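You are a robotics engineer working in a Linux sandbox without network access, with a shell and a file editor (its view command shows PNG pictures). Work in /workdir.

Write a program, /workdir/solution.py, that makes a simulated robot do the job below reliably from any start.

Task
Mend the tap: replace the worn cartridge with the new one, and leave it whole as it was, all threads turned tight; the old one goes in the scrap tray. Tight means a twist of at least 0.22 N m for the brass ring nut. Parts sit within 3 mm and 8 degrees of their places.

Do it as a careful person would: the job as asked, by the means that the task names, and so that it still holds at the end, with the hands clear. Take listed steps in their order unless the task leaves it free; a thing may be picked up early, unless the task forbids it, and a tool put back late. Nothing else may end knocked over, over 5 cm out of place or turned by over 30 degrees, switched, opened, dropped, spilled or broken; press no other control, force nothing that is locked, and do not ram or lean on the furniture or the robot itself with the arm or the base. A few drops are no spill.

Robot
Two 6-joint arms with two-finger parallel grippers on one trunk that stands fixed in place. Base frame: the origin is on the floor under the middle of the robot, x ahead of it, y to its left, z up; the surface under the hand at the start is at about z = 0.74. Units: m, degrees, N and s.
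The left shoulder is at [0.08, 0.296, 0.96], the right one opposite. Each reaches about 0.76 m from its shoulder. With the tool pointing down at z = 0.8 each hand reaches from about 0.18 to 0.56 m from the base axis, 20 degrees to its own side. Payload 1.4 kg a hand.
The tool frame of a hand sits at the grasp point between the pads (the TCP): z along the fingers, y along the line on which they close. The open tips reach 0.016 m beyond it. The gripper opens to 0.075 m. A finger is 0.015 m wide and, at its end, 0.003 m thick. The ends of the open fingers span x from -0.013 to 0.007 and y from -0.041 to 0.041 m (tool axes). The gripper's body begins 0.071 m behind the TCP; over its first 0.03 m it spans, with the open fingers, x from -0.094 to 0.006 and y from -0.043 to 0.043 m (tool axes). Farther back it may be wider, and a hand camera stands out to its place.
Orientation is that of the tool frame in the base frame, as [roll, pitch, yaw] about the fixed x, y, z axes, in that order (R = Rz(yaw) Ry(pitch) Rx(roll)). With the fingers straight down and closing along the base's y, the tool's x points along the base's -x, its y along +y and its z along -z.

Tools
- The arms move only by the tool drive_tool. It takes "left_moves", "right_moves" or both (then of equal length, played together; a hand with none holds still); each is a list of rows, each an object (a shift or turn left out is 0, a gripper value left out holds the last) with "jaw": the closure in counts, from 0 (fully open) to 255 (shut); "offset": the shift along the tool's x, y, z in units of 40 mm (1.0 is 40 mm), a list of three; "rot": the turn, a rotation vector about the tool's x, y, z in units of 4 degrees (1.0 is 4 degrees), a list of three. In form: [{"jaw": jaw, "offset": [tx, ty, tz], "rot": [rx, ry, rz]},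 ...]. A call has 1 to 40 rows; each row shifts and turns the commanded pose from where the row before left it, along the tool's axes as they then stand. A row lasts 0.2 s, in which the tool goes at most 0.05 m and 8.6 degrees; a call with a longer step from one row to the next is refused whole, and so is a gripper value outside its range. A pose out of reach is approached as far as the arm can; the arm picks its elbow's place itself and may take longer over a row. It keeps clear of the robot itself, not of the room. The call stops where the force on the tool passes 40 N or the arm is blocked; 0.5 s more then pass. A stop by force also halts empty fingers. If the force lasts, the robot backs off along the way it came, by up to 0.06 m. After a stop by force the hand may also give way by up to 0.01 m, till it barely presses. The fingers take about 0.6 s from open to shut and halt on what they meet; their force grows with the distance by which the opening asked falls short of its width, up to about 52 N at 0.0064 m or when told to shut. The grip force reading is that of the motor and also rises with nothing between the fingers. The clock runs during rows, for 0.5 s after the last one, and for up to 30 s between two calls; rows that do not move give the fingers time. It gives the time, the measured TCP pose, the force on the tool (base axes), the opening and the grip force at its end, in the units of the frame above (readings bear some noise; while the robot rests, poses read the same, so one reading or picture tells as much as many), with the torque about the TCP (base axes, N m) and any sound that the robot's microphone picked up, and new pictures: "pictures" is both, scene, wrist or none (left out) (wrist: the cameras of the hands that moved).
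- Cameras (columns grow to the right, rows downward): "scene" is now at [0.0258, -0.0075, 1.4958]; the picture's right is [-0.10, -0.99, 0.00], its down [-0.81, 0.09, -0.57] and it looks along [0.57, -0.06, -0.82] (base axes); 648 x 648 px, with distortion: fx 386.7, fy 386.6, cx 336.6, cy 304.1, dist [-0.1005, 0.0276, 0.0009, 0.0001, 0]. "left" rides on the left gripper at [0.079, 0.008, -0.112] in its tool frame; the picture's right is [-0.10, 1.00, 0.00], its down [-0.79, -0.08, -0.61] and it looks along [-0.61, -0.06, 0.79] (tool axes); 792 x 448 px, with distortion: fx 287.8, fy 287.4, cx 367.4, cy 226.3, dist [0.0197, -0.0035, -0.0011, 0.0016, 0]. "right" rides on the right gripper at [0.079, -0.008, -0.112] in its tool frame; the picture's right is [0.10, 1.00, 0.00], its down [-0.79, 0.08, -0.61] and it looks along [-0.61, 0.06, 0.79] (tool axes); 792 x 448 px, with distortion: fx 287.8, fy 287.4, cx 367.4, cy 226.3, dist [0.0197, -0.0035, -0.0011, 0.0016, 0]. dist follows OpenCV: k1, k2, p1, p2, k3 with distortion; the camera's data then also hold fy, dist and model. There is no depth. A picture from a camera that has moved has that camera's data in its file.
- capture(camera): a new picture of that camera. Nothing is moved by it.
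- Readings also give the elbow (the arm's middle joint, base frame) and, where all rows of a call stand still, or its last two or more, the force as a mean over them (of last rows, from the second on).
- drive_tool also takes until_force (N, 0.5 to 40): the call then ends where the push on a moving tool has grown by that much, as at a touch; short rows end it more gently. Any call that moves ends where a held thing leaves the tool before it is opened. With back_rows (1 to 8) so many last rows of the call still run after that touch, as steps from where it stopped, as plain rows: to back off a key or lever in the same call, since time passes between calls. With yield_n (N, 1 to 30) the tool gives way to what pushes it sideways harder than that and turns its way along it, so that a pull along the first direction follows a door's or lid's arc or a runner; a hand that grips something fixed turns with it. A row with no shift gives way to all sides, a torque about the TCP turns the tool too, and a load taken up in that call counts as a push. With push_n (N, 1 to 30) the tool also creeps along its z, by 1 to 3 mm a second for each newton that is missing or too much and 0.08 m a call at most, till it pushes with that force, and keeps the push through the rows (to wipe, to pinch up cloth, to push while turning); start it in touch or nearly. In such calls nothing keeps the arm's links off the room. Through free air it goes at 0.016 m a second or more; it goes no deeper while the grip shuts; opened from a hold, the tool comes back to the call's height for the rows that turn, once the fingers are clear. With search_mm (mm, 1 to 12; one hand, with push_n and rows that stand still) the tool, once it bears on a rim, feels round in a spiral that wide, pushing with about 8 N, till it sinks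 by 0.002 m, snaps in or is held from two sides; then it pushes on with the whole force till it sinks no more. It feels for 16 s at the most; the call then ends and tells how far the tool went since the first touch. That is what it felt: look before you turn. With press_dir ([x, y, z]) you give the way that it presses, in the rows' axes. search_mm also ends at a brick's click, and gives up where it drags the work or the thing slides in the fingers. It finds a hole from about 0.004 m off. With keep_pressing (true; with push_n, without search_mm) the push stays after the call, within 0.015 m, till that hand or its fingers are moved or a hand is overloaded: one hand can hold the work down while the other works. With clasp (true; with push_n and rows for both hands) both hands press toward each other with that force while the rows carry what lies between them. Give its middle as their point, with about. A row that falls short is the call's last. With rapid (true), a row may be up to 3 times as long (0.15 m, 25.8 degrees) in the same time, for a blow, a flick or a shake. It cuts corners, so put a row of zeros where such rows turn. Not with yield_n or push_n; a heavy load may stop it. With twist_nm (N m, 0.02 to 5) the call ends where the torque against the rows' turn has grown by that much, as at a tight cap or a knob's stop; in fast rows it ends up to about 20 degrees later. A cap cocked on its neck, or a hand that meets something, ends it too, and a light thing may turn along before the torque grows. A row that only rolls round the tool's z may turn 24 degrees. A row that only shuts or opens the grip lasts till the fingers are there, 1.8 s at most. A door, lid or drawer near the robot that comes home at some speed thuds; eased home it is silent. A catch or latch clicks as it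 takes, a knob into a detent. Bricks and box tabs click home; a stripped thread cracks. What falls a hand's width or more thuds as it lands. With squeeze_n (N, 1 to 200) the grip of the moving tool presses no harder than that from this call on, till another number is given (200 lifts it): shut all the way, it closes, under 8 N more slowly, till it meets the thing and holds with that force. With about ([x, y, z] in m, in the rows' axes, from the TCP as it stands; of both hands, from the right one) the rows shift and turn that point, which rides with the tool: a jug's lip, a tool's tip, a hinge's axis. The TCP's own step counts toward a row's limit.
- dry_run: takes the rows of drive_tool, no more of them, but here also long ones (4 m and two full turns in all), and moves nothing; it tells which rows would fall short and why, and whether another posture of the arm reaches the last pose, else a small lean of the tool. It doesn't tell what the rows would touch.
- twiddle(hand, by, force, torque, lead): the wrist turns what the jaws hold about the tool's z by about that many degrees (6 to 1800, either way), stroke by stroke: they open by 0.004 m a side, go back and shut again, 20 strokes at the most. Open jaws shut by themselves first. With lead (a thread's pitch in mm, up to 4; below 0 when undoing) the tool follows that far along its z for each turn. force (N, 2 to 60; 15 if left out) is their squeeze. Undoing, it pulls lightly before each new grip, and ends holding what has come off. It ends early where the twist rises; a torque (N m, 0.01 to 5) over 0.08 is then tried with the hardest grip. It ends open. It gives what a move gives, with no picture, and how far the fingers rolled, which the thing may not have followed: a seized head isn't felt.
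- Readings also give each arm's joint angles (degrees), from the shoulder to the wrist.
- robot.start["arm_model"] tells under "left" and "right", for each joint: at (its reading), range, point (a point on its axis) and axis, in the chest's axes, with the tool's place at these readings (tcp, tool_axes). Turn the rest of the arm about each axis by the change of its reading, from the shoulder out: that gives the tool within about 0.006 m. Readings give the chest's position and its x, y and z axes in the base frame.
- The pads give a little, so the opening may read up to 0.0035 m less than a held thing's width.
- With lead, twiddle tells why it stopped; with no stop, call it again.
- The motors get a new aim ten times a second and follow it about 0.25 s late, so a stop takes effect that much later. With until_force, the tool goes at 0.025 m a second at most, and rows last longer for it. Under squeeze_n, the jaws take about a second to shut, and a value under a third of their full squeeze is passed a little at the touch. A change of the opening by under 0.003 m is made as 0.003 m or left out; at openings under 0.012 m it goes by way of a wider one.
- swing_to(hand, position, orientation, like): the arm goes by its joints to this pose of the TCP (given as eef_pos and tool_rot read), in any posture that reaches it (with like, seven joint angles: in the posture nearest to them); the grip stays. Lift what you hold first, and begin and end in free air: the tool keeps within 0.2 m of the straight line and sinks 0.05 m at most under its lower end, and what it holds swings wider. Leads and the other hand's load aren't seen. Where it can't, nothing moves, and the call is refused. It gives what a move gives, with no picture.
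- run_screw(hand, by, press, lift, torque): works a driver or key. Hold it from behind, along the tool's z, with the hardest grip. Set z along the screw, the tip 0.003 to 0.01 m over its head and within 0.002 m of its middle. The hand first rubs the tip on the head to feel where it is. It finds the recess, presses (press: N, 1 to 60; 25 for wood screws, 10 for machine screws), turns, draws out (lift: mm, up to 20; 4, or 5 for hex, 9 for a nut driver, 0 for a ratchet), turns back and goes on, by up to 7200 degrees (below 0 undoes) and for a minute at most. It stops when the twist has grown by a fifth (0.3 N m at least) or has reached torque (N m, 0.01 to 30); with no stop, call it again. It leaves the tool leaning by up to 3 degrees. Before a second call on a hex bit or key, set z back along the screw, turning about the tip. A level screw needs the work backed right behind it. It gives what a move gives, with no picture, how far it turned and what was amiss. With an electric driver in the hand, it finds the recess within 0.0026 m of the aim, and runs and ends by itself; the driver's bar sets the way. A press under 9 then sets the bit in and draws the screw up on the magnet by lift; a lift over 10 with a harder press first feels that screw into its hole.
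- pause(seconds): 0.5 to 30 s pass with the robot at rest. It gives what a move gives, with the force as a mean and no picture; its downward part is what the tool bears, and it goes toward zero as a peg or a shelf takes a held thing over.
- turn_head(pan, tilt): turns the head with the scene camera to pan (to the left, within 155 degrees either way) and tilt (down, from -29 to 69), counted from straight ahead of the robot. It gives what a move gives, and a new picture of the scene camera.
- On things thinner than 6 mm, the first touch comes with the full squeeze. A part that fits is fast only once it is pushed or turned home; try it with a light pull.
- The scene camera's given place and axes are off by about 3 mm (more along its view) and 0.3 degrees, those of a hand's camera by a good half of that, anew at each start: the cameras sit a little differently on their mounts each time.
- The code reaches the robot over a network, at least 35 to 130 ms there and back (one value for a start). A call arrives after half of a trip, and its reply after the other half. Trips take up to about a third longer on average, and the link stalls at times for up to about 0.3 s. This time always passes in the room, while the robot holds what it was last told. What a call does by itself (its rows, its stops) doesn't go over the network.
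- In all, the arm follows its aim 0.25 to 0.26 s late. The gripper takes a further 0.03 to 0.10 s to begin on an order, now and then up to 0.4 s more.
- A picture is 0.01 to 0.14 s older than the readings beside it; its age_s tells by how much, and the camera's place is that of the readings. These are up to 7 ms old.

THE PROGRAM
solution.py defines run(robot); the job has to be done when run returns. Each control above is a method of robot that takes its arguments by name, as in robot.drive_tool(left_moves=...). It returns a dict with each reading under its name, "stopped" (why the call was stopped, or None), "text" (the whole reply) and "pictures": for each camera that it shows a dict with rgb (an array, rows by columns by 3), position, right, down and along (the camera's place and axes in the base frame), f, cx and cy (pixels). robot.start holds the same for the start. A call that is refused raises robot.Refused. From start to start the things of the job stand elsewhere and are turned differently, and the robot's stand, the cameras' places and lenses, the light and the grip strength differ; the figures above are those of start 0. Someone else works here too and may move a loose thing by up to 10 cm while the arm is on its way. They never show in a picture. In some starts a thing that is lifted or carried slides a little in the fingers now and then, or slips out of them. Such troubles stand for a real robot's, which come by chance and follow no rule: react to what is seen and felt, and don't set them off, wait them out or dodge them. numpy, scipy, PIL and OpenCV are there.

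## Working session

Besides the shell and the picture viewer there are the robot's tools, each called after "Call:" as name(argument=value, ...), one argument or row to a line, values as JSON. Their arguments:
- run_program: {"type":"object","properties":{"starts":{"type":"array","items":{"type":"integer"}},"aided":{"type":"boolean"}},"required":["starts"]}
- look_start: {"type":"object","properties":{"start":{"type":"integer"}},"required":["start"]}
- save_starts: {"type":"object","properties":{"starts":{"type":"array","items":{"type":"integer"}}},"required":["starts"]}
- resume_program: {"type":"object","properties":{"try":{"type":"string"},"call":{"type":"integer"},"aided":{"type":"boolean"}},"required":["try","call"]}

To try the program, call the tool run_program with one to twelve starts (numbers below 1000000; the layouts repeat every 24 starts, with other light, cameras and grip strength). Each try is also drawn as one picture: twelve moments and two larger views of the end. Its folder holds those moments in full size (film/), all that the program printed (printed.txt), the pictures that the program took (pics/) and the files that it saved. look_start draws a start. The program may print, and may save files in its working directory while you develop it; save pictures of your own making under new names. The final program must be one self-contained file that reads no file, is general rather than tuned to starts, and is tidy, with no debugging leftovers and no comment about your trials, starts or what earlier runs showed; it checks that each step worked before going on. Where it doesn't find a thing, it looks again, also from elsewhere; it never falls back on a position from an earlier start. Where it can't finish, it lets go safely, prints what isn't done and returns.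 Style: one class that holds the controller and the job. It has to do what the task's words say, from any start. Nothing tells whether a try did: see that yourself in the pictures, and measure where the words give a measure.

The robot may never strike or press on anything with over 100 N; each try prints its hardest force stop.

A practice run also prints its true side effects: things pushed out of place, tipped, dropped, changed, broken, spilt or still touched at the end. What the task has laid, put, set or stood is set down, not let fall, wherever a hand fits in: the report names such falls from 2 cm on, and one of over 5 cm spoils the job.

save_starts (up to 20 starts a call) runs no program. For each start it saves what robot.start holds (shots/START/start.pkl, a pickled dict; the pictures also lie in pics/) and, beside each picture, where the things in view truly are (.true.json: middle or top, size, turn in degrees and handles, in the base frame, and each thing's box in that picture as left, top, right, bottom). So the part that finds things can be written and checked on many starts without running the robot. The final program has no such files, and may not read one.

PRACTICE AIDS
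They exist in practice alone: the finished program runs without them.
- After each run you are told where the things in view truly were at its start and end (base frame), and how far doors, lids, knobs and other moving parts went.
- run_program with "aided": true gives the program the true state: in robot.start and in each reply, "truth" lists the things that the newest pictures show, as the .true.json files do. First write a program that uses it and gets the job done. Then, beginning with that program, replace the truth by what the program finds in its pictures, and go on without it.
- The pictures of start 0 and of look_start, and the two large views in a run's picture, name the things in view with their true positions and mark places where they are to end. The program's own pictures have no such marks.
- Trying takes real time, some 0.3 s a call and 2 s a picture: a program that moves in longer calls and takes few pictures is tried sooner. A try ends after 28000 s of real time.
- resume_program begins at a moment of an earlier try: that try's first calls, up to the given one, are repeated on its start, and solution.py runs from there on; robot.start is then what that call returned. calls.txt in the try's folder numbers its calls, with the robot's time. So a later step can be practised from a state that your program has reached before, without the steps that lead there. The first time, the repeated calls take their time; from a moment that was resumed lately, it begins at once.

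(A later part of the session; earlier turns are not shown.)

```bash
cd /workdir; sed -n 318,336p src/f_job.py; cat src/e_look.py
```

```text
        """Turn the hand about the tap's axis from one heading to another."""
        arm = self.main
        path = [arm.q] + [self.reach(arm, *self.nut_pose(heading, tilt)) for heading in np.linspace(start, end, 30)[1:]]
        self.follow(arm, self.paced(arm, np.array(path), 0.01, turn), free=not arm.part, **options)

    def heading(self, arm):
        """The hand's heading, counted within half a turn of the arm's swing."""
        return arm.q[0] + wrap(bearing(self.tool(arm)[1][:, Y]) - 90 - arm.q[0])

    def stroke_ends(self):
        swing = bearing(self.tap.p - self.main.base)
        return swing - 95, swing + 95

    def grip_nut(self, heading):
        """Take hold of the nut on its thread with the hand at this heading; returns the hand's tilt."""
        arm, nut = self.main, self.nut
        tilt = self.cheapest(self.tap_costs(nut))[1]
        p, R = self.nut_pose(heading, tilt)
        if length(self.tool(arm)[0] - p) > 0.015:

    # ------------------------------------------------------------ looking

    def snap(self, arm):
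        """A view from the arm's camera, without the hand itself."""
        picture = self.robot.capture(camera=arm.name)["pictures"][arm.name]
        place, axes = camera_of(picture)
        R = axes @ arm.mount[1].T
        self.track(arm, place - R @ arm.mount[0], R)
        view = make_view(picture, *self.camera(arm))
        p, R = self.tool(arm)
        for points in hand_solids(arm.opening):
            blank(view, p + points @ R.T)
        return view

    def sway(self, arm, p):
        """How a thing at p seems to move in the arm's pictures, per unit of each of the arm's errors."""
        place, axes = self.camera(arm)
        columns = []
        for step in np.diag(ERROR_SPREAD * 1e-3):
            there, turned = self.camera(arm, arm.errors + step)
            back = axes @ turned.T
            columns.append(difference(place + back @ (p - there), back, p, np.eye(3)) / step.sum())
        return np.transpose(columns)

    def learn(self, arm, view, sway, spread, result):
        """Kalman update of the arm's errors from a fit whose prior covariance was spread."""
        gain = arm.doubt @ sway.T @ np.linalg.inv(spread)
        arm.errors = arm.errors + gain @ result.x
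        arm.doubt = arm.doubt - gain @ (spread - result.doubt) @ gain.T
        view.p, view.R = self.camera(arm)

    def sight_tap(self, arm, view):
        """Correct what is known of the arm by the tap's plate, which never moves; tells if it showed."""
        tap = self.tap
        p, R = tap.p, spin(Z, tap.yaw)
        doubt = arm.doubt
        for _ in range(1 if arm.calibrated else 2):
            arm.doubt, sway = doubt, self.sway(arm, p)
            spread = sway @ doubt @ sway.T + model_error(view, tap, p)
            pixels = 3 * np.sqrt(spread[X, X] + spread[Y, Y]) * view.focal[0] / length(p - view.p)
            yaws = [0] if arm.calibrated else np.arange(-12, 13, 4)
            start = difference(*match(view, tap.shape, p, R, yaws, pixels + 6), p, R)
            result = fit(view, tap.shape, p, R, spread, start, reaches_for(pixels / 2))
            hits, share = (20, 0.3) if arm.calibrated else (35, 0.5)
            if result.hits < hits or result.share < share or result.x @ np.linalg.solve(spread, result.x) > 60:
                return False
            self.learn(arm, view, sway, spread, result)
        arm.calibrated = True
        return True

    def blank_spout(self, view, margin):
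        for stretch in tubes(self.tap.p + SPOUT @ spin(Z, self.tap.yaw).T, SPOUT_RADIUS):
            blank(view, stretch, margin)

    def fit_thing(self, view, item, p, yaws, arm, least_share):
        """Fit a thing that stands about a place, turned by about one of these yaws, to a view."""
        free = np.diag([0.02, 0.02, 0, 0, 0, 10]) ** 2
        size = item.radius * view.focal[0] / length(p - view.p)
        p, R = match(view, item.shape, p, np.eye(3), yaws, 0.6 * size + 2)
        sway = self.sway(arm, p) if arm else None
        spread = free + model_error(view, item, p) + (sway @ arm.doubt @ sway.T if arm else 1e-8 * np.eye(6))
        result = fit(view, item.shape, p, R, spread, reaches=reaches_for(size / 6))
        key = find_key(view, p + result.x[:3]) if item.keyed else None
        if key is not None:
            R = spin(Z, key)
            result = fit(view, item.shape, p, R, spread, np.r_[result.x[:3], 0, 0, 0], (3, 2, 2))
        p, R = nudged(p, R, free @ np.linalg.solve(spread, result.x))
        found = result.share > least_share and result.hits >= size / 3 + 5
        if arm and item.once_lost and item.name == self.lever.name:
            found *= 1 if shows_dot(view, p) == item.dotted else 0.3
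        return Record(score=found * result.share ** 2 * np.sqrt(result.hits), p=p, lesson=(sway, spread, result),
                      yaw=None if item.keyed and key is None else bearing(R[:, X]))

    def sight_thing(self, view, item, near, radius, arm=None):
        """Find a thing, and note its pose; tells if it showed.

        It is looked for within a radius of a place or, with no radius, about its noted pose.
        It may be on the plate or in the tray and, once it has been lost, in any of its stances.
        """
        if arm:
            self.blank_spout(view, margin=2)
        item.once_lost |= item.where == "lost"
        bases = [base for base in (self.tap, self.tray) if base is not item and base.p is not None]
        fits = []
        for stance in item.stances if item.once_lost and radius else [{}]:
            model = Record(**{**vars(item), **stance})
            places = [near, *patches(view, model, near, radius, bases)] if radius else [near]
            yaws = np.arange(0, model.period or 1, 10) if radius else [item.yaw]
            fits += [(self.fit_thing(view, model, p, yaws, arm, 0.55 if arm and radius else 0.35), stance) for p in places]
        best, stance = max(fits, key=lambda entry: entry[0].score)
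        if not best.score:
            return False
        vars(item).update(stance, p=best.p)
        if best.yaw is None:
            self.guess_key(view)
        else:
            item.yaw = best.yaw
        if arm:
            self.learn(arm, view, *best.lesson)
        return True

    def guess_key(self, view):
        """Where the new cartridge's key doesn't show, it must point away from the views that missed it."""
        self.key_missed = self.key_missed[-2:] + [bearing(view.p - self.new.p)]
        if abs(wrap(self.new.yaw - self.key_missed[-1])) < 60:
            self.new.yaw = HEADINGS[np.argmax(abs(wrap(HEADINGS - self.key_missed)).min(1)), 0]

    def sight_held(self, arm, view):
        """Measure how the held part sits in the fingers, starting from how it was taken; tells if it showed."""
        part = arm.part
        place, axes = self.tool(arm)
        p, R = place + axes @ arm.taken[0], axes @ arm.taken[1]
        frame = np.kron(np.eye(2), axes)
        spread = frame @ np.diag([3 * MM, 1 * MM, 3 * MM, 0.3, 0.7, 3.0]) ** 2 @ frame.T
        start = difference(*self.held_pose(arm), p, R)
        results = [fit(view, part.shape, p, R, spread, start - np.r_[slid * UP, 0, 0, 0], reaches_for(8))
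                   for slid in (0, 7 * MM)]
        result = results[int(results[1].share > results[0].share + 0.1)]
        found = result.share > 0.35 and result.hits >= 15
        if found:
            p, R = nudged(p, R, result.x)
            arm.hold = axes.T @ (p - place), axes.T @ R
        p, R = self.held_pose(arm)
        if part.keyed:
            key = find_key(view, p, R)
            found = found and key is not None and abs(wrap(key)) < 15
        for box in boxes(part):
            blank(view, p + box @ R.T)
        return found

    def height_over_seat(self, part, least_share=0.2):
        """How far a part on the tap stands above its seat; infinite if it doesn't show there."""
        view = self.snap(self.main)
        self.sight_tap(self.main, view)
        if part is self.new or part is self.worn:
            view.floor = TABLE + part.rim
        p, yaw = self.seat(part)
        spread = np.diag([0.3 * MM, 0.3 * MM, 20 * MM, 0.2, 0.2, 4]) ** 2
        results = [fit(view, part.shape, p, spin(Z, yaw), spread, np.r_[height * UP, 0, 0, 0], reaches_for(8))
                   for height in np.arange(0, part.rim - part.seat + 3 * MM, 5 * MM)]
        results = [result for result in results if result.share > least_share and result.x[Z] > -8 * MM]
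        return max(results, key=lambda result: result.share).x[Z] if results else np.inf

    def look(self, arm):
        """Take a picture near the tap; tells if the held part showed or, with an empty hand, the plate."""
        view = self.snap(arm)
        held = arm.part and self.sight_held(arm, view)
        plate = self.sight_tap(arm, view)
        return held if arm.part else plate

    def go_to_see(self, arm, target, distance, turn=0.0):
        """Bring a place into the clear part of the arm's picture, the hand turned so far on the wrist."""
        distances = distance + np.arange(0, 0.21, 0.04)[:, None, None]
        R = pointing(HEADINGS, TILTS)
        p = target - apply(R, arm.mount[0] + distances[..., None] * (spin(Y, -19) @ UP))
        q = self.joints(arm, p, R)
        room = self.clearance(self.hand_points(arm, OPEN), p, R)
        costs = (5 * distances + 0.02 * abs(TILTS) + 0.02 * abs(wrap(HEADINGS - q[..., 0] - turn))
                 + IMPOSSIBLE * ((slack(q) < 1) | (room < 0.045)))
        if costs.min() > IMPOSSIBLE:
            return False
        self.travel(arm, q[np.unravel_index(np.argmin(costs), costs.shape)])
        return True

    def calibrate(self, arm, views):
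        """Learn the arm's errors from so many views of the tap's plate."""
        for turn in (0, -55, 55, -25, 25):
            if views and self.go_to_see(arm, self.tap.p, 0.32, turn):
                views -= self.sight_tap(arm, self.snap(arm))
        return views == 0

    # ------------------------------------------------------------ the survey

    def scene_views(self):
        """Views of the head camera with the arms out of the way, from one head pose after another."""
        self.withdraw()
        pan = self.robot.start["head pan, tilt"][0]
        for turn, tilt in ((0, 54), (-35, 50), (35, 50), (-70, 45), (70, 45), (0, 68), (0, 35)):
            reply = self.robot.turn_head(pan=float(np.clip(pan + turn, -150, 150)), tilt=tilt)
            yield make_view(reply["pictures"]["scene"])

    def sight_spout(self, view):
        """The plate looks alike from both ends; the spout, a bar with table beside it, tells its front."""
        lines = np.linspace(*SPOUT[:2], 20)[8:] + np.array([(0, 0, 0), (0, 0.03, 0), (0, -0.03, 0)])[:, None]
        shown = []
        for turn in (0, 180):
            bare = sample(tone(view, "table"), project(view, self.tap.p + lines @ spin(Z, self.tap.yaw + turn).T))
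            shown.append(np.mean((1 - bare[0]) * bare[1:].max(0)))
        self.tap.yaw += 180 * np.argmax(shown)
        return max(shown) > min(shown) + 0.3

    def survey(self):
        """Find the tap, the tray and the new cartridge, and map the table.

        What the head doesn't see may be hidden by the tap, and is left for the hand to find.
        """
        missing = [self.tap, self.tray, self.new]
        mapped = None
        for view in self.scene_views():
            for item in list(missing):
                found = self.sight_thing(view, item, *WORKSPACE)
                if found and (item is not self.tap or self.sight_spout(view)):
                    missing = [other for other in missing if other is not item]
                    mapped = view if item is self.tap else mapped
            if not missing:
                break
        if mapped is None:
            raise RuntimeError("the tap is nowhere to be seen")
        for item in missing:
            item.p, item.where = self.tap.p, "lost"
        for part in (self.lever, self.dome, self.nut, self.worn):
            self.note_seated(part)
        self.tap.shape.append(solid(tubes(SPOUT, SPOUT_RADIUS + 2 * MM)[0] / MM, layer=2))
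        self.map_table(mapped)
        self.main = min(self.arms, key=lambda arm: length((self.tap.p - arm.base)[:2]))

    def blank_known(self, view, sought=None):
        """Leave the arms and the known things, but for a sought one, out of a view of the head."""
        self.blank_spout(view, margin=8)
        for item in self.things():
            for box in boxes(item) if item is not sought else ():
                blank(view, item.p + box @ spin(Z, item.yaw).T, margin=6)
        for arm in self.arms:
            for link in arm_solids(arm.base, arm.motor):
                blank(view, link)

    def strays(self, view, item):
        """Places where the head sees something of a thing's tone on what was bare table, the likeliest first."""
        self.blank_known(view, item)
        covered, alike = (sample(tone(view, name), project(view, self.grid)) for name in ("not table", item.shape[0].tone))
        labels, count = ndimage.label(ndimage.binary_opening(self.bare & (covered > 0.5)))
        sizes = np.bincount(labels.ravel(), alike.ravel() * (labels.ravel() > 0))
        return [self.grid[labels == label].mean(0) for label in np.argsort(-sizes)[:3] if sizes[label] > 6]

    def map_table(self, view):
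        """Note the free spots on the table, and as clutter whatever else stands on it."""
        grid = table_grid(self.tap.p, 0.8, CELL)
        pixels = project(view, grid)
        bare = ndimage.binary_closing(sample(tone(view, "table"), pixels) > 0.5, iterations=2)
        labels, _ = ndimage.label(bare)
        bare = labels == np.argmax(np.bincount(labels[bare]))
        self.spots = grid[::3, ::3][ndimage.distance_transform_edt(bare)[::3, ::3] * CELL > 0.05]
        self.blank_known(view)
        edge = cv2.convexHull(np.argwhere(bare)[:, ::-1].astype(np.int32))
        top = ndimage.binary_erosion(cv2.fillConvexPoly(np.zeros(bare.shape, np.uint8), edge, 1), iterations=3)
        labels, count = ndimage.label(ndimage.binary_opening(top & ~bare & (sample(view.open, pixels) > 0)))
        self.grid, self.bare = grid, top & ~ndimage.binary_dilation(labels, iterations=3)
        if count:
            # A thing can be no taller than the stretch of table that it hides allows.
            near, far, _, _ = ndimage.extrema(length((grid - view.p)[..., :2]), labels, np.arange(count + 1))
            heights = 1.3 * (view.p[Z] - TABLE) * (1 - near / far)
            aside, nearest = ndimage.distance_transform_edt(labels == 0, CELL, return_indices=True)
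            self.clutter = Record(corner=grid[0, 0], aside=aside, top=heights[labels[tuple(nearest)]])
```

```bash
cd /workdir; cat src/a_geom.py src/b_shapes.py
```

```text
"""Mend a mixer tap: strip it, scrap the worn cartridge, fit the new one and rebuild it.

Lengths are metres and angles degrees, in the robot's base frame, unless a name says otherwise.
A pose is a position and a rotation matrix. A part's own frame sits in the middle of its foot,
with z up and x along its lever arm or key; the tap's frame has x along the spout.
"""
from types import SimpleNamespace as Record

import cv2
import numpy as np
from scipy import ndimage
from scipy.spatial.transform import Rotation

X, Y, Z = 0, 1, 2
UP = np.array([0.0, 0.0, 1.0])
MM = 1e-3
TABLE = 0.74


# ---------------------------------------------------------------- geometry

def spin(axis, degrees):
    """Rotation matrices about a coordinate axis."""
    angle = np.radians(degrees)
    i, j = (axis + 1) % 3, (axis + 2) % 3
    R = np.zeros(np.shape(angle) + (3, 3))
    R[..., axis, axis] = 1
    R[..., i, i] = R[..., j, j] = np.cos(angle)
    R[..., j, i] = np.sin(angle)
    R[..., i, j] = -np.sin(angle)
    return R


def apply(R, v):
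    return (R @ np.asarray(v, float)[..., None])[..., 0]


def to_vector(R):
    return np.degrees(Rotation.from_matrix(R).as_rotvec())


def to_matrix(vector):
    return Rotation.from_rotvec(np.radians(vector)).as_matrix()


def length(v):
    return np.linalg.norm(v, axis=-1)


def unit(v):
    return v / np.maximum(length(v), 1e-12)[..., None]


def wrap(degrees):
    return (degrees + 180) % 360 - 180


def bearing(v):
    return np.degrees(np.arctan2(v[..., Y], v[..., X]))


def pointing(heading, tilt=0.0):
    """Tool axes with the camera behind the heading and the fingers tilted forward along it."""
    return spin(Z, heading) @ spin(Y, 180 - np.asarray(tilt, float))


def tilt_of(R):
    return -np.degrees(np.arcsin(R[..., Z, X]))


def nudged(p, R, x):
    """A pose shifted by x[:3] and turned about its own origin by the rotation vector x[3:]."""
    return p + x[:3], to_matrix(x[3:]) @ R


def difference(p, R, p0, R0):
    return np.r_[p - p0, to_vector(R @ R0.T)]


# ---------------------------------------------------------------- the arms
# Joints: swing, shoulder, elbow bend, wrist pitch, wrist side, roll; alike for both arms.

LINKS = np.array([0.264, 0.2522, 0.074])
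SHOULDER_OFFSET = 0.02
TCP_FROM_WRIST = np.array([0.044, 0.0, 0.1663])
JOINT_LOW = np.array([-140.0, -85.0, 20.0, -70.0, -84.0, -116.0])
JOINT_HIGH = np.array([140.0, 114.0, 150.0, 97.0, 84.0, 116.0])
FRICTION = np.array([0.48, 0.85, 0.3, 0.38, 0.45, 0.4])     # how far a joint trails its aim
BACKLASH = np.array([0.18, 0, 0, 0, 0, 0])                  # how far a link trails its motor
STIFFNESS = np.array([75.0, 80.0, 80.0, 10.0, 10.0, 10.0])  # N m per radian


def forward(base, q):
    pitch = np.radians(np.cumsum(q[..., 1:4], axis=-1))
    out, up = SHOULDER_OFFSET + np.sin(pitch) @ LINKS, np.cos(pitch) @ LINKS
    swing = spin(Z, q[..., 0])
    R = swing @ spin(Y, q[..., 1:4].sum(-1)) @ spin(X, q[..., 4]) @ spin(Z, q[..., 5])
    return base + apply(swing, np.stack([out, 0 * out, up], -1)) + apply(R, TCP_FROM_WRIST), R


def inverse(base, p, R):
    """Joints for tool poses, elbow up; the elbow comes out straight where a pose is too far."""
    wrist = p - apply(R, TCP_FROM_WRIST) - base
    swing = bearing(wrist)
    M = spin(Z, -swing) @ R
    pitch = np.arctan2(M[..., 0, 2], M[..., 2, 2]) % (2 * np.pi)
    side = -np.arcsin(np.clip(M[..., 1, 2], -1, 1))
    roll = np.arctan2(M[..., 1, 0], M[..., 1, 1])
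    upper, fore, last = LINKS
    out = length(wrist[..., :2]) - SHOULDER_OFFSET - last * np.sin(pitch)
    up = wrist[..., Z] - last * np.cos(pitch)
    elbow = np.arccos(np.clip((out ** 2 + up ** 2 - upper ** 2 - fore ** 2) / (2 * upper * fore), -1, 1))
    shoulder = np.arctan2(out, up) - np.arctan2(fore * np.sin(elbow), upper + fore * np.cos(elbow))
    return np.degrees(np.stack([np.radians(swing), shoulder, elbow, pitch - shoulder - elbow, side, roll], -1))


def slack(q):
    """Degrees left to the nearest joint limit."""
    return np.minimum(q - JOINT_LOW, JOINT_HIGH - q).min(-1)


# ---------------------------------------------------------------- the things (written in mm)
# A shape is a list of convex solids. The outline of a solid is looked for between its own tone
# and the one around it; it is hidden by other solids of the same layer or a higher one.
# Chrome sides mirror the table, so of chrome parts only the grey top is modelled.

def drum(radius, *heights):
    angles = np.radians(np.arange(0, 360, 7.5))
    return np.array([(radius * np.cos(a), radius * np.sin(a), z) for z in heights for a in angles])


def block(xs, ys, zs):
    return np.array([(x, y, z) for x in xs for y in ys for z in zs], float)


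def solid(points, tone=None, around=None, layer=0, skirt=0, faces=None):
    return Record(points=points * MM, tone=tone, around=around or f"not {tone}", layer=layer,
                  skirt=skirt * MM, faces=faces)


def thing(name, shape, radius, waist, bulk, period=0, keyed=False, dotted=False, askew=90, **sizes):
    """A thing's model. waist: the height of its middle as it shows; period: the turn after which
    it looks the same (0 if round); bulk: rounded boxes (x, y, half length, half width, radius, top);
    keyed, dotted: whether it shows a key on its side, or the hot and cold dots on its top.
    Parts also have: seat, the height of their foot on the tap; rim, that at which they stall if
    offered off-centre; clear, that at which they are free of the tap; grip, the height of the pads
    over their foot; width, between the fingers; askew, how far the hand may be turned from their x;
    and, for pressing on them with the fingertips, crown, the height of their top, and hole, the
    opening that straddles its middle.
    The tap and the tray have a floor, the height at which other things stand on or in them.
    """
    return Record(name=name, shape=shape, radius=radius * MM, waist=waist * MM, bulk=np.array(bulk) * MM,
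                  period=period, keyed=keyed, dotted=dotted, askew=askew, lying=None, stances=[{}],
                  p=None, yaw=0.0, where="table", once_lost=False, **{k: v * MM for k, v in sizes.items()})


def tumbled(shape, middle, R, height):
    """A shape turned about the point so high on its axis, which comes to lie at the given height."""
    return [solid((body.points / MM - middle * UP) @ R.T + height * UP, body.tone, layer=body.layer) for body in shape]


def stance(shape, waist, bulk, grip, width, askew, **remedy):
    """A way in which a part may lie after a fall, with the remedy for it: the hand takes it with its heading
    turned from the part's x, and with the least tilt or more; then, over a free spot, the pads go through
    the moves (how far ahead of the spot, how high, the change of tilt, and the lean to the right).
    """
    return dict(shape=shape, waist=waist * MM, bulk=np.array(bulk) * MM, grip=grip * MM, width=width * MM,
                askew=askew, period=360, keyed=False, dotted=False, lying=Record(**remedy))


def with_stances(part, *others):
    part.stances = [{key: getattr(part, key) for key in others[0]}, *others]
    return part


def covers(item, points):
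    """Whether places lie over the tap's plate, or in the tray."""
    return (abs((points - item.p) @ spin(Z, item.yaw))[..., :2] < item.bulk[0, 2:4]).all(-1)


def boxes(item):
    """The corners of the rounded boxes that a thing fills, in its own frame."""
    ring = drum(1, 0)[3::6]
    return [np.concatenate([(x, y, z) + np.sign(ring) * (half_length, half_width, 0) + radius * ring for z in (0, top)])
            for x, y, half_length, half_width, radius, top in item.bulk]


def tap_model():
    plate = solid(block((-74.7, 74.7), (-64.7, 64.7), (18,)), "plate", "table", skirt=18)
    bolt = np.r_[drum(8, 18, 19.5), drum(5.4, 24)]
    corners = block((-60, 60), (-50, 50), (0,))
    bolts = [solid(bolt + corner, "grey", "plate", layer=1) for corner in corners]
    body = solid(drum(28, 18, 85), layer=2)
    bulk = [(0, 0, 75, 65, 0, 18), (0, 0, 0, 0, 27, 85), *((x, y, 0, 0, 8, 24) for x, y, _ in corners)]
    return thing("tap", [plate, *bolts, body], 70, 18, bulk, period=180, floor=18)


def tray_model():
    shape = [solid(np.r_[block((-63, 63), (-48, 48), (0,)), block((-65, 65), (-50, 50), (30,))], "red")]
    return thing("scrap tray", shape, 57, 15, [(0, 0, 65, 50, 0, 30)], period=180, floor=4)


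def lever_model():
    handle = solid(np.r_[block((6,), (-7.5, 7.5), (18,)), block((85,), (-7.5, 7.5), (31,))], "grey")
    bulk = [(0, 0, 0, 0, 21, 26), (45, 0, 34, 0, 8, 33)]
    lever = thing("lever", [solid(drum(20.3, 20), "grey"), handle], 20, 20, bulk, period=360, dotted=True, askew=40,
                  seat=114, rim=129, clear=139, grip=12, width=41, crown=26, hole=8)

    # From upside down, the handle is turned under; its tip stays on the table while the hub swivels in the pads.
    swivel = [(87 * np.sin(angle) - 86, 4 + 87 * np.cos(angle), tilt, 0)
              for angle, tilt in zip(np.radians(np.linspace(22, 78, 8)), np.linspace(-103, -60, 8))]
    shape = tumbled([solid(drum(20.3, 0), "grey", layer=1), handle], 12, spin(Y, -6) @ spin(X, 180), 12.7)
    stances = [stance(shape, 25, [(0, 0, 0, 0, 21, 27), (45, 0, 34, 0, 8, 12)], grip=14.5, width=41, askew=40,
                      turn=0, least_tilt=40, moves=swivel)]
    for side in (1, -1):
        hub = drum(20.5, 0, 20)
        edge = np.r_[block((20,), (7.5 * side,), (17, 22.5)), block((85,), (7.5 * side,), (27.5, 33))]
        shape = tumbled([solid(hub[hub[:, Y] * side > 16], "grey", layer=1), solid(edge, "grey")],
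                        12, spin(Y, 9) @ spin(X, 90 * side), 20.5)
        stances.append(stance(shape, 38, [(0, 0, 21, 13, 0, 41), (45, 0, 34, 12, 8, 30)], grip=31, width=25, askew=6,
                              turn=0, least_tilt=-15, moves=[(0, 38, 0, -50 * side)]))
    return with_stances(lever, *stances)


def dome_model():
    shape = [solid(drum(26, 30), "grey"), solid(drum(13.5, 34.2), "not grey", "grey", layer=1)]
    return thing("dome", shape, 26, 31, [(0, 0, 0, 0, 27, 34)],
                 seat=75, rim=103, clear=139, grip=12, width=52.5, crown=34, hole=31)


def nut_model():
    shape = [solid(np.r_[drum(23.1, 0.5, 24.5), drum(21, 27)], "brass")]
    return thing("ring nut", shape, 24, 15, [(0, 0, 0, 0, 24, 27)], seat=76, rim=98, clear=139, grip=12, width=46)


def cartridge_model(name, colour, keyed):
    shape = [solid(drum(17.5, 0, 32.6), colour), solid(drum(12, 32.6, 46), colour)]
    if keyed:
        shape += [solid(block((-4.5, 4.5), (-4.5, 4.5), (46, 66)), "grey", layer=1),
                  solid(block((17.2, 19.5), (-4, 4), (10, 31.5)), f"not {colour}", colour, layer=1, faces=(1, 0, 0))]
    cartridge = thing(name, shape, 19, 22, [(0, 0, 0, 0, 19, 46), (0, 0, 0, 0, 7, 66)], 360 * keyed, keyed,
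                      seat=65, rim=85, clear=93, grip=32.5, width=34, crown=46, hole=15)
    lying = stance(tumbled(shape[:3], 22, spin(Y, 90), 17), 17, [(11, 0, 33, 17, 0, 34)], grip=15, width=34, askew=6,
                   turn=180, least_tilt=45, moves=[(0, 37, -70, 0)])
    return with_stances(cartridge, lying)


SPOUT = np.array([(28, 0, 50), (150, 0, 80), (168, 0, 74), (172, 0, 56)]) * MM      # along its axis
SPOUT_RADIUS = 11 * MM
KEY_SLOT = -90                                              # bearing of the key's slot from the spout
THREAD_PITCH = 1.5 * MM
THREAD_LENGTH = 1080                                        # degrees from the nut's seat till it is free
OVER_TAP = 168 * MM                                         # height at which the empty hand clears the tap
OPEN = 75 * MM
PAD = np.array([1.5, 0, 8]) * MM                            # the middle of the pads, in the tool frame
FINGERTIPS = np.array([1.5, 0, 16]) * MM


def grip_place(part, foot, R):
    """Where the TCP is when the pads hold a part that stands at a place."""
    return foot + part.grip * UP - R @ PAD


def hand_solids(opening):
    """The fingers' ends and roots and the gripper's body, as points in the tool frame."""
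    half = opening / 2 / MM
    sections = [block((front, back), (half, half + thick), (z,)) for z, front, back, thick in (
        (16, -3, 6, 3.5), (0, -15, 8, 7), (-17, -30, 10, 11), (-28, -47, 10, 15), (-36, -62, 10, 19),
        (-42, -78, 10, 23), (-47, -94, 10, 26), (-71, -94, 10, 26))]
    fingers = [np.concatenate(piece) * [1, side, 1] for piece in (sections[:4], sections[3:]) for side in (1, -1)]
    return [points * MM for points in (*fingers, block((-94, -40, 12), (-48, 0, 48), (-67, -97)))]


def tubes(chain, radius):
    """Hulls round the stretches between these points."""
    ball = np.r_[drum(1, -0.45, 0.45), drum(0.5, -1, 1)] * radius
    return [np.r_[a + ball, b + ball] for a, b in zip(chain, chain[1:])]


def arm_solids(base, q):
    """Generous hulls round an arm's upper arm, forearm and hand."""
    pitch = np.radians(np.cumsum(q[1:3]))
    links = np.c_[np.sin(pitch), [0, 0], np.cos(pitch)] * LINKS[:2, None] @ spin(Z, q[0]).T
    return tubes([base - 0.05 * UP, *(base + np.cumsum(links, axis=0)), forward(base, q)[0]], 0.07)


WRIST = np.r_[block((45, 100), (-25, 25), (-100,)), block((-100, 10), (-50, 50), (-200,))] * MM
```

```bash
cd /workdir; cat src/c_vision.py; cat src/z_dbg.py
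```

```text
# ---------------------------------------------------------------- pictures
# Colours are told apart by log(R/G) and log(B/G), counted from those of the table top.

TONES = {
    "table": lambda red, blue: np.hypot(red, blue) < 0.12,
    "grey": lambda red, blue: np.hypot(red - 0.18, (blue - 0.22) / 1.45) < 0.125,
    "pale": lambda red, blue: (red > 0.08) & (blue - red < 0.55),
    "plate": lambda red, blue: (abs(red - 0.24) < 0.14) & (abs(blue + 0.16) < 0.25),
    "brown": lambda red, blue: np.hypot(red - 0.45, blue + 0.22) < 0.24,
    "brass": lambda red, blue: (blue < -0.35) & (abs(red - 0.45) < 0.35),
    "blue": lambda red, blue: blue - red > 0.55,
    "red": lambda red, blue: red > 0.8,
    "hot": lambda red, blue: red - blue > 0.42,
}
PROBE = 2.5         # pixels from an edge at which the tones on its two sides are read
SPACING = 5.0       # pixels between the points of an outline


def make_view(picture, p=None, R=None):
    """A picture prepared for measuring, seen from the given camera pose or its own."""
    if p is None:
        p, R = camera_of(picture)
    rgb = picture["rgb"].astype(np.float32)
    soft = np.log(cv2.GaussianBlur(rgb, (0, 0), 0.8) + 4)
    red, blue = soft[..., 0] - soft[..., 1], soft[..., 2] - soft[..., 1]
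    green = np.where(soft[..., 1] > np.log(40), -np.maximum(red, blue), -1)
    table = green >= 0.6 * max(np.percentile(green, 93), 0) if green.max() > 0 else green == green.max()
    return Record(p=p, R=R, rgb=rgb, red=red - np.median(red[table]), blue=blue - np.median(blue[table]),
                  focal=np.array([picture["f"], picture.get("fy", picture["f"])]),
                  centre=np.array([picture["cx"], picture["cy"]]), dist=picture.get("dist", [0] * 5),
                  open=np.ones(rgb.shape[:2], np.uint8), floor=0.0, tones={})


def camera_of(picture):
    axes = np.array([picture["right"], picture["down"], picture["along"]], float).T
    return np.array(picture["position"], float), Rotation.from_matrix(axes).as_matrix()


def tone(view, name):
    """Where a tone shows (or, with "not", any other), as a map of ones and zeros."""
    if name not in view.tones:
        found = TONES[name.split()[-1]](view.red, view.blue)
        view.tones[name] = ((found != name.startswith("not")) * view.open).astype(np.float32)
    return view.tones[name]


def flatten(view, points):
    local = (points - view.p) @ view.R
    return local[..., :2] / np.maximum(local[..., 2:], 0.01)


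def project(view, points):
    x, y = np.moveaxis(np.clip(flatten(view, points), -2.5, 2.5), -1, 0)
    k1, k2, p1, p2, k3 = view.dist
    r2 = np.minimum(x * x + y * y, 3.0)
    gain = 1 + r2 * (k1 + r2 * (k2 + r2 * k3))
    bent = [x * gain + 2 * p1 * x * y + p2 * (r2 + 2 * x * x), y * gain + p1 * (r2 + 2 * y * y) + 2 * p2 * x * y]
    return np.stack(bent, -1) * view.focal + view.centre


def sample(image, pixels):
    """Image values at sub-pixel places; zero outside the picture."""
    rows = np.asarray(pixels, np.float32).reshape(len(pixels), -1, 2)
    return cv2.remap(image, rows, None, cv2.INTER_LINEAR).reshape(np.shape(pixels)[:-1] + image.shape[2:])


def blank(view, points, margin=3):
    """Leave out the part of a view that a convex thing covers."""
    hull = cv2.convexHull(np.rint(project(view, points)).astype(np.int32))
    cv2.fillConvexPoly(view.open, hull, 0)
    cv2.polylines(view.open, [hull], True, 0, 2 * margin)
    view.tones.clear()


def outline(view, shape, p, R):
    """For each solid of a shape at a pose: the visible points of its outline and their normals."""
    hulls = []
    for body in shape:
        points = p + body.points @ R.T
        if body.faces is None or unit((view.p - p)[:2]) @ (R @ body.faces)[:2] > 0.1:
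            flat = flatten(view, points).astype(np.float32)
            order = cv2.convexHull(flat, returnPoints=False)[:, 0]
            hulls.append((body, points[order], flat[order]))
    pieces = []
    for body, corners, flat in hulls:
        if body.tone is None or len(corners) < 3:
            continue
        ring = np.r_[corners, corners[:1]]
        run = np.r_[0, np.cumsum(length(np.diff(np.r_[flat, flat[:1]], axis=0)))] * view.focal[0]
        count = int(np.clip(run[-1] / SPACING, 12, 120))
        at = (np.arange(count) + 0.5) * run[-1] / count
        points, ahead, behind = (np.stack([np.interp(at + d, run, c) for c in ring.T], -1) for d in (0, 1, -1))
        pixels = project(view, points)
        normals = unit(project(view, ahead) - project(view, behind))[:, ::-1] * [1, -1]
        seen = (sample(view.open, pixels) > 0) & (points[:, Z] > view.floor)
        for other, _, cover in hulls:
            if other is not body and other.layer >= body.layer:
                sides = unit(np.roll(cover, -1, 0) - cover)[:, ::-1] * [1, -1]
                outside = (flatten(view, points) @ sides.T - (cover * sides).sum(1)).max(1)
                seen &= outside * view.focal[0] > 1
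        if seen.any():
            skirt = np.maximum(((project(view, points - body.skirt * UP) - pixels) * normals).sum(1), 0)
            pieces.append(Record(body=body, points=points[seen], pixels=pixels[seen], normals=normals[seen],
                                 skirt=skirt[seen]))
    return pieces


def agreement(view, piece, pixels, probe=PROBE):
    """How well the tones on both sides of an outline's points fit, were they at these pixels."""
    inside = pixels - probe * piece.normals[:, None]
    outside = pixels + (probe + piece.skirt)[:, None, None] * piece.normals[:, None]
    return sample(tone(view, piece.body.tone), inside) * sample(tone(view, piece.body.around), outside)


def find_edges(view, piece, reach):
    """For an outline's points: how far out along the normal the edge lies, and whether there is one."""
    steps = np.arange(-reach - 1.5, reach + 1.6, 0.5)
    line = piece.pixels[:, None] + steps[:, None] * piece.normals[:, None]
    along = piece.normals[:, None, ::-1] * [1, -1]
    profile = sum(sample(view.rgb, line + k * along) for k in (-1, 0, 1)) / 3
    slope = ndimage.convolve1d(length(profile[:, 2:] - profile[:, :-2]), [0.25, 0.5, 0.25], axis=1)
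    steps, line = steps[2:-2], line[:, 2:-2]
    before, here, after = slope[:, :-2], slope[:, 1:-1], slope[:, 2:]
    peaks = (here >= before) & (here >= after) & (here > 2.5) & (agreement(view, piece, line) > 0.5)
    best = np.argmax(peaks * np.sqrt(here) * np.exp(-0.5 * (steps / reach) ** 2), axis=1)
    before, here, after, found = (a[np.arange(len(best)), best] for a in (before, here, after, peaks))
    return steps[best] + 0.25 * (before - after) / np.minimum(before - 2 * here + after, -1e-6), found


def fit(view, shape, p, R, spread, start=np.zeros(6), reaches=(6, 4, 3, 2)):
    """Fit a shape's outline to a view, given the covariance of its pose about (p, R).

    Returns the change of pose, its covariance, the number of points that lie on an edge and
    their share of all visible ones.
    """
    x, doubt, hits, prior = start, spread, np.zeros(1), np.linalg.inv(spread)
    for reach in reaches:
        origin, axes = nudged(p, R, x)
        pieces = outline(view, shape, origin, axes)
        if not pieces:
            break
        points, pixels, normals = (np.concatenate([getattr(piece, key) for piece in pieces])
                                   for key in ("points", "pixels", "normals"))
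        offsets, found = map(np.concatenate, zip(*(find_edges(view, piece, reach) for piece in pieces)))
        pull = np.stack([((project(view, points + 1e-5 * e) - pixels) * normals).sum(1) / 1e-5
                         for e in np.eye(3)], -1)
        slopes = np.c_[pull, np.radians(np.cross(points - origin, pull))]
        step = np.zeros(6)
        for tolerance in (reach, reach / 2, reach / 3):
            weights = found / (1 + ((offsets - slopes @ step) / tolerance) ** 2) / (0.4 * reach) ** 2
            doubt = np.linalg.inv(prior + slopes.T @ (slopes * weights[:, None]))
            step = doubt @ (slopes.T @ (offsets * weights) - prior @ x)
        x, hits = x + step, found & (abs(offsets - slopes @ step) < 1.2)
    return Record(x=x, doubt=doubt, hits=int(hits.sum()), share=hits.mean())


def match(view, shape, p, R, yaws, reach):
    """The pose near (p, R), turned by one of these yaws and shifted by up to so many pixels, that suits best."""
    step = max(1.5, reach / 15)
    span = np.arange(-reach, reach + 0.1, step)
    slopes = (project(view, p + 1e-4 * np.eye(3)[:2]) - project(view, p)) / 1e-4
    shifts = np.stack(np.meshgrid(span, span), -1).reshape(-1, 2) @ np.linalg.pinv(slopes) @ np.eye(3)[:2]
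    best, pose = -np.inf, (p, R)
    for yaw in yaws:
        axes = spin(Z, yaw) @ R
        pieces = outline(view, shape, p, axes)
        if pieces:
            scores = sum((agreement(view, piece, project(view, piece.points[:, None] + shifts), max(PROBE, step))
                          - 0.3).sum(0) for piece in pieces)
            scores += ndimage.uniform_filter(scores.reshape(len(span), -1), 3, mode="nearest").ravel()
            if scores.max() > best:
                best, pose = scores.max(), (p + shifts[scores.argmax()], axes)
    return pose


def find_key(view, p, R=np.eye(3)):
    """The bearing, in the axes R, of the pale key on the blue cartridge at p; None if it doesn't show."""
    bearings = bearing((view.p - p) @ R) + np.arange(-60, 61, 2)
    side = apply(spin(Z, bearings)[:, None], block((17.5,), (0,), range(13, 26, 3)) * MM)
    pale, blue = (sample(tone(view, name), project(view, p + side @ R.T)).mean(1) for name in ("pale", "blue"))
    apart = abs(bearings[:, None] - bearings)
    key, flanks = apart < 13, (apart > 19) & (apart < 41)
    scores = (key @ pale / key.sum(1)) * (flanks @ blue / flanks.sum(1))
    return bearings[scores > scores.max() - 0.03].mean() if scores.max() > 0.35 else None


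def table_grid(centre, radius, step):
    span = np.arange(-radius, radius + step / 2, step)
    return np.stack(np.broadcast_arrays(centre[X] + span[:, None], centre[Y] + span, TABLE), -1)


def shows_dot(view, p):
    """Whether the red dot, rather than the dark socket, shows on the hub of the lever at p."""
    pixels = project(view, table_grid(p, 11 * MM, MM) + (p[Z] - TABLE + 25 * MM) * UP)
    red = sample(view.rgb, pixels)[..., 0]
    return (sample(tone(view, "hot"), pixels) * (red > 0.6 * np.median(red))).max() > 0.5


def patches(view, item, near, radius, bases=(), count=4):
    """Places near a point, on the table or on these bases, where a patch of a thing's tone and size shows."""
    grid = table_grid(near, radius + 3 * item.radius, item.radius / 6)
    for base in bases:
        grid[covers(base, grid), Z] = TABLE + base.floor
    shown = sample(tone(view, item.shape[0].tone), project(view, grid + item.waist * UP))
    strength = cv2.GaussianBlur(shown, (0, 0), 3.5) - cv2.GaussianBlur(shown, (0, 0), 9)
    peaks = (strength == ndimage.maximum_filter(strength, 9)) & (strength > 0.05)
    peaks &= length((grid - near)[..., :2]) < radius + item.radius
    return grid[peaks][np.argsort(-strength[peaks])[:count]]


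def reaches_for(pixels):
    """Narrowing search widths for edges that may lie so many pixels off at first."""
    return np.geomspace(np.clip(pixels, 3, 14), 2, 4 if pixels < 8 else 6)


def model_error(view, item, p):
    """Covariance of the pose error that a slightly wrong size or outline of a model causes."""
    waist = item.waist * UP
    small = item.radius < 0.04
    columns = [np.r_[(p + waist - view.p) * (0.01 if small else 0.002), 0, 0, 0]]
    columns += [np.r_[np.radians(np.cross(waist, axis)), axis] * (2.0 if small else 0.1) for axis in np.eye(3)[:2]]
    return np.transpose(columns) @ columns


# ======== development wrapper ========
import pickle, time, traceback, os, builtins, copy
np.set_printoptions(precision=1, suppress=True, linewidth=220)
_log = open('log.txt', 'w')
def log(*a):
    s=' '.join(map(str,a))
    import re
    s=re.sub(r' +',' ',s).replace('[ ','[').replace(' ]',']')
    _log.write('  '*D.depth+s+'\n'); _log.flush()
D = Record(depth=0, calls=0, t=0, truth=[], pics=0, looks=[], job=None, fits=[], moves=[])
DROP=0
DROP_PARTS=''
import random
random.seed(os.urandom(8))
def inject(k):
    for arm in D.job.arms:
        rows=k.get(arm.name+'_moves')
        if not rows: continue
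        if not arm.part or arm.part.where!='hand': D.fuse=None if not any(a.part for a in D.job.arms) else getattr(D,'fuse',None); continue
        if getattr(D,'fuse',None) is None:
            D.dropped=getattr(D,'dropped',{})
            ok=(not DROP_PARTS or arm.part.name in DROP_PARTS) and arm.part.name not in D.dropped and random.random()<DROP
            D.fuse=random.randrange(2,22) if ok else 1e9
        if D.fuse>=len(rows) or len(k)>1 or any('jaw' in r for r in rows): D.fuse-=len(rows); continue
        i=max(D.fuse,0); D.fuse=1e9
        rows[i]=dict(rows[i],jaw=int(255*(1-(arm.opening+0.003)/0.075)))
        del rows[min(i+3,36):]
        rows+=[{},{},{'jaw':255},{}]
        D.dropped[arm.part.name]=1; D.injected=True
        log('INJECT',arm.part.name,i,len(rows),(D.job.held_pose(arm)[0]-D.job.tap.p)*1e3)
class Proxy:
    def __init__(s, r): s.r=r; s.start=r.start
    def __getattr__(s, n):
        f=getattr(s.r,n)
        if not callable(f) or isinstance(f,type): return f
        def g(**k):
            if n=='drive_tool' and DROP and D.job: inject(k)
            o=f(**k)
            if getattr(D,'injected',0): D.injected=False; o['stopped']='injected'
            pass; D.calls+=1; D.t=o.get('time_s',D.t)
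            if o.get('pictures'): D.truth=o.get('truth',[]); D.pics+=1
            ex=[l for l in o['text'].split('\n') if l and not l.startswith(('time_s','left_','right_','chest','head','taken')) and 'stops so far' not in l and 'joints allow' not in l]
            if ex: log('!!',D.calls,[e[:150] for e in ex])
            if 'left the tool' in o['text']: log('SLIP',D.calls,[o[k] for k in ('left_eef_pos','right_eef_pos')])
            return o
        return g
TN={'lever':'tap lever','dome':'chrome dome','ring nut':'brass ring nut','worn cartridge':'worn cartridge','new cartridge':'new cartridge','scrap tray':'scrap tray','tap':'chrome dome'}
def truth(item):
    L=[t for t in D.truth if t['name']==TN.get(item.name) and 'centre' in t]
    if not L: return None
    t=L[0]; p=np.array(t['centre']); yaw=t['yaw']; p[2]=t['foot_top_z'][0]
    if item.name=='lever': p=p-spin(Z,yaw)@[0.0325,0,0]
    if 'cartridge' in item.name: yaw-=90; p=p-spin(Z,yaw)@[0.001,0,0]
    if item.name=='tap': p[2]=TABLE
    return p,yaw,t.get('tilt')
def cmp(item,p,R):
    t=truth(item)
    if t is None: return ''
    off=getattr(D,'off',np.zeros(3))
    return f'ERR {(p-off-t[0])*1e3} yaw {wrap(bearing(R[:,0])-t[1]) if item.period else 0:.1f} tilt {np.degrees(np.arccos(min(R[2,2],1))):.1f}/{t[2]}'
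def state(job,arm):
    p,R=job.tool(arm); o=job.tap.p if job.tap.p is not None else 0
    lead=np.degrees(job.jacobian(arm).T@-arm.wrench/STIFFNESS)
    return f'#{D.calls} t{D.t} {arm.name[0]} p{(p-o)*1e3} h{job.heading(arm):.0f} tl{-np.degrees(np.arcsin(R[2,0])):.1f},{np.degrees(np.arcsin(R[2,1])):.1f} w{arm.opening*1e3:.1f} F{arm.wrench[:3]} Tz{arm.wrench[5]:.2f} lead{arm.aim-arm.motor}'
def nm(a): return a.name if isinstance(a,Record) and hasattr(a,'name') else (f'{a:.3g}' if isinstance(a,float) else '' if isinstance(a,(np.ndarray,Record)) or callable(a) or isinstance(a,list) else str(a))
_fit=fit
def fit(*a,**k):
    r=_fit(*a,**k); D.fits.append(r); return r
def hook(name,enter):
    f=getattr(TapMender,name)
    def g(self,*a,**k):
        head=name+'('+','.join(x for x in map(nm,a) if x)+')'
        if name in ('take_off','scrap','put_on','recover') and D.depth==0:
            pickle.dump(({k:v for k,v in self.__dict__.items() if k!='robot' and not callable(v)},getattr(D,'off',0)),open(f'state_{D.calls}.pkl','wb'))
        if enter: log('>',head,f'#{D.calls} t{D.t}'); D.depth+=1
        arm=next((x for x in a if isinstance(x,Record) and hasattr(x,'aim')),self.main)
        if name.startswith('sight_') and name!='sight_spout':
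            D.fits=[]; item=a[1] if name=='sight_thing' else None
            if name=='sight_thing' and (len(a)<5 or a[4] is None): arm=None
            D.looks.append(dict(kind=name,pic=D.pics,arm=copy.deepcopy(arm),item=copy.deepcopy(item),tap=copy.deepcopy(self.tap),truth=D.truth,args=a[2:4] if item else None,off=getattr(D,'off',0)))
        try: r=f(self,*a,**k)
        finally:
            if enter: D.depth-=1
        fs=[(x.hits,round(float(x.share),2)) for x in D.fits]
        if name=='sight_tap': log(head,'pic',D.pics,r,fs,'x',D.fits[-1].x*[1e3,1e3,1e3,1,1,1],'p',(self.tool(arm)[0]-self.tap.p)*1e3, *(['off',arm.errors[OFFSETS],'t',arm.errors[SHIFT]*1e3,'m',arm.errors[MOUNT]*[1e3,1e3,1e3,1,1,1]] if D.pics%10==0 or D.pics<6 else []))
        elif name=='sight_thing':
            it=a[1]
            if it.name=='tap' and r and truth(it): D.off=it.p-truth(it)[0]
            log(head,'pic',D.pics,r,fs,*([(it.p-self.tap.p)*1e3,f'{it.yaw:.0f}'+(' LYING%d'%[s.get('lying') is it.lying for s in it.stances].index(True) if it.lying else ''),cmp(it,it.p,spin(Z,it.yaw))] if r else []))
        elif name=='sight_held':
            D.held=arm if r else None
            log(head,'pic',D.pics,r,fs,'hold',arm.hold[0]*1e3,'x',D.fits[-1].x*[1e3,1e3,1e3,1,1,1],cmp(arm.part,*self.held_pose(arm)))
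        elif name=='look':
            if arm.part: log(' held at',(self.held_pose(arm)[0]-self.tap.p)*1e3,cmp(arm.part,*self.held_pose(arm)))
        elif not enter: log(head,'' if r is None else f'{r*1e3:.1f} {fs}' if name=='height_over_seat' else r,state(self,arm))
        return r
    setattr(TapMender,name,g)
for n in ('take_off','scrap','put_on','pick','park','offer','align','set_down','find','calibrate','recover','press_on_top','retrieve','stand_up','drag'): hook(n,True)
for n in ('travel','settle','sink','push','grasp','release','wind','rise','sight_tap','sight_thing','sight_held','look','is_bare','tighten','wiggle','height_over_seat','strays'): hook(n,False)
_send=TapMender.send
def send(self,arm,aims,*a,**k):
    q0=arm.motor; n=len(aims)
    try: _send(self,arm,aims,*a,**k)
    finally: D.moves.append((D.calls,arm.name,q0,arm.motor,arm.aim,arm.wrench,n,bool(arm.stopped),arm.part.name if arm.part else None))
TapMender.send=send
_follow=TapMender.follow
def follow(self,arm,path,*a,**k):
    if 'opening' in k and arm.part: log(' carry zmax %.0f'%((self.tool(arm,np.array(path))[0][:,2].max()-TABLE)*1e3), 'room %.0f'%(1e3*self.clearance(self.hand_points(arm,arm.opening),*self.tool(arm,np.array(path))).min()))
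    _follow(self,arm,path,*a,**k)
    if k.get('free') is False and D.depth and arm.part and arm.part.lying: log(' follow',state(self,arm))
TapMender.follow=follow
def print(*a):
    log('PRINT',*a)
    if not (DROP and 'slipped' in a[0]): builtins.print(f'#{D.calls}',a[0].split(': ')[-1] if DROP else a[0])
RESUME=None
STEPS=99
ORDER=[]
def run(robot):
    if RESUME:
        job=TapMender.__new__(TapMender); job.__dict__,D.off=pickle.load(open(RESUME[0],'rb')); job.robot=Proxy(robot); D.calls=int(RESUME[0].split('_')[-1][:-4])
        job.robot.start=dict(pickle.load(open('/workdir/shots/%d/start.pkl'%RESUME[2],'rb')))
        fresh=TapMender(job.robot)
        for k,v in fresh.__dict__.items(): job.__dict__.setdefault(k,v)
        for a,b in zip([job.tap,job.tray,job.platform,*job.parts],[fresh.tap,fresh.tray,fresh.platform,*fresh.parts]):
            ks=[s.get('lying') is a.lying for s in a.stances].index(True) if getattr(a,'lying',None) and hasattr(a,'stances') else 0
            vars(b).update(b.stances[ks]); a.__dict__.update({k:v for k,v in b.__dict__.items() if k not in ('p','yaw','where','once_lost')})
        job.tap.shape.append(solid(tubes(SPOUT, SPOUT_RADIUS + 2 * MM)[0] / MM, layer=2))
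        if job.bare is None:
            import glob,json
            dd=os.path.dirname(RESUME[0]); f=sorted(glob.glob(dd+'/pics/*scene.png'))[1][:-4]; pic=json.load(open(f+'.json')); pic['rgb']=cv2.imread(f+'.png')[:,:,::-1].copy()
            j=TapMender.__new__(TapMender); j.__dict__=pickle.load(open(dd+'/state_9.pkl','rb'))[0]
            for a in j.arms: a.motor=HOME*[a.side,1,1,1,1,1]
            j.map_table(make_view(pic)); job.grid,job.bare=j.grid,j.bare
        steps=job.steps; job.steps=lambda: steps()[2+RESUME[1]:][:STEPS]
        D.job=job
        if len(RESUME)>3: job.attempt('recovering',job.recover)
    else: job=TapMender(Proxy(robot))
    D.job=job
    if ORDER:
        all_steps=job.steps
        def mk(s):
            def m(*a):
                if getattr(D,'cur',None) is not s: D.cur=s; D.dropped={}
                s[1](*a)
            return (s[0],m,*s[2:])
        job.steps=lambda: all_steps()[:2]+[mk(list(all_steps()[2+k])) for k in ORDER]+all_steps()[-1:]
    try: job.mend()
    except Exception: log(traceback.format_exc()); print('FAILED',traceback.format_exc()[-300:])
    pickle.dump((D.looks,D.moves),open('looks.pkl','wb'))
```

```bash
cd /workdir; cat src/pv; ls runs/052_start105 runs/052_start105/pics | head -60; sed -n 385,412p runs/052_start105/calls.txt | cut -c1-220; grep -n "#40[0-9]\|!! 40" runs/052_start105/log.txt
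```

```text
#!/usr/bin/env python3
# pv scale cols run:pic ...   (pic index as in log, or fNN for film)
import sys,glob,os,cv2,numpy as np
sc=float(sys.argv[1]); cols=int(sys.argv[2]); ims=[]
for s in sys.argv[3:]:
    d,ks=s.split(':'); d=glob.glob('/workdir/runs/'+d)[0]
    files=sorted((f for f in glob.glob(d+'/pics/*.png') if not os.path.basename(f).startswith('000')),key=lambda f:int(os.path.basename(f).split('_')[0]))
    for k in ks.split(','):
        f=sorted(glob.glob(d+'/film/*.png'))[int(k[1:])] if k[0]=='f' else files[int(k)-1]
        im=cv2.imread(f)
        if 'left' in os.path.basename(f) or 'right' in os.path.basename(f): im=im[::-1,::-1].copy()
        im=cv2.resize(im,None,fx=sc,fy=sc,interpolation=cv2.INTER_AREA if sc<1 else cv2.INTER_CUBIC)
        cv2.putText(im,os.path.basename(d)+':'+k,(3,12),0,0.42,(0,255,255),1); ims.append(im)
h=max(i.shape[0] for i in ims); w=max(i.shape[1] for i in ims)
S=np.zeros((h*((len(ims)+cols-1)//cols),w*cols,3),np.uint8)
for k,i in enumerate(ims): S[k//cols*h:k//cols*h+i.shape[0],k%cols*w:k%cols*w+i.shape[1]]=i
cv2.imwrite('/tmp/m.png',S)
runs/052_start105:
calls.txt
film
film.png
log.txt
looks.pkl
pics
printed.txt
solution.py
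state_387.pkl
state_390.pkl
state_408.pkl
state_414.pkl
state_429.pkl
state_435.pkl
state_475.pkl
state_479.pkl

runs/052_start105/pics:
428_right.json
428_right.png
435_right.json
435_right.png
439_right.json
439_right.png
455_right.json
455_right.png
457_right.json
457_right.png
459_right.json
459_right.png
462_right.json
462_right.png
464_right.json
464_right.png
477_right.json
477_right.png
479_right.json
479_right.png
481_right.json
481_right.png
483_right.json
483_right.png
487_right.json
487_right.png
496_right.json
496_right.png
498_right.json
498_right.png
510_right.json
510_right.png
513_right.json
513_right.png
515_right.json
515_right.png
525_right.json
525_right.png
527_right.json
527_right.png
531_right.json
385 417.0 s capture
386 422.5 s drive_tool
387 422.6 s capture
388 423.4 s drive_tool
389 424.2 s drive_tool
390 425.1 s drive_tool
391 430.2 s drive_tool
392 431.4 s drive_tool
393 431.5 s capture
394 432.3 s drive_tool
395 433.0 s drive_tool
396 433.8 s drive_tool
397 433.9 s capture
398 434.7 s drive_tool
399 435.4 s drive_tool
400 436.2 s drive_tool
401 436.9 s drive_tool
402 437.7 s drive_tool
403 438.5 s drive_tool
404 439.2 s drive_tool
405 440.0 s drive_tool
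406 443.0 s drive_tool
407 444.1 s drive_tool
408 445.2 s drive_tool
409 446.0 s drive_tool
410 447.1 s drive_tool
411 448.5 s drive_tool
412 448.6 s capture
16:    sink(right) False #405 t440.0 r p[58. -205.1 38.9] h-50 tl45.4,0.1 w8.6 F[-0.5 0.8 3.9] Tz0.01 lead[-0.2 1.8 0.6 0.8 -0.8 0.5]
17:    rise(right,0.101) #408 t445.2 r p[43. -195.6 100.1] h-54 tl51.9,1.3 w8.4 F[-0.7 -0.4 -0.9] Tz-0.02 lead[0.3 -0.8 -0.3 0.4 -0.5 0.2]
19:> recover() #408 t445.2
20:  rise(left,0.168) #409 t446.0 l p[-491. 814.4 263.5] h96 tl11.0,-0.3 w75.1 F[0.4 -0.3 -0.3] Tz0.00 lead[0. 0. -0.3 0.1 0.3 -0.3]
```

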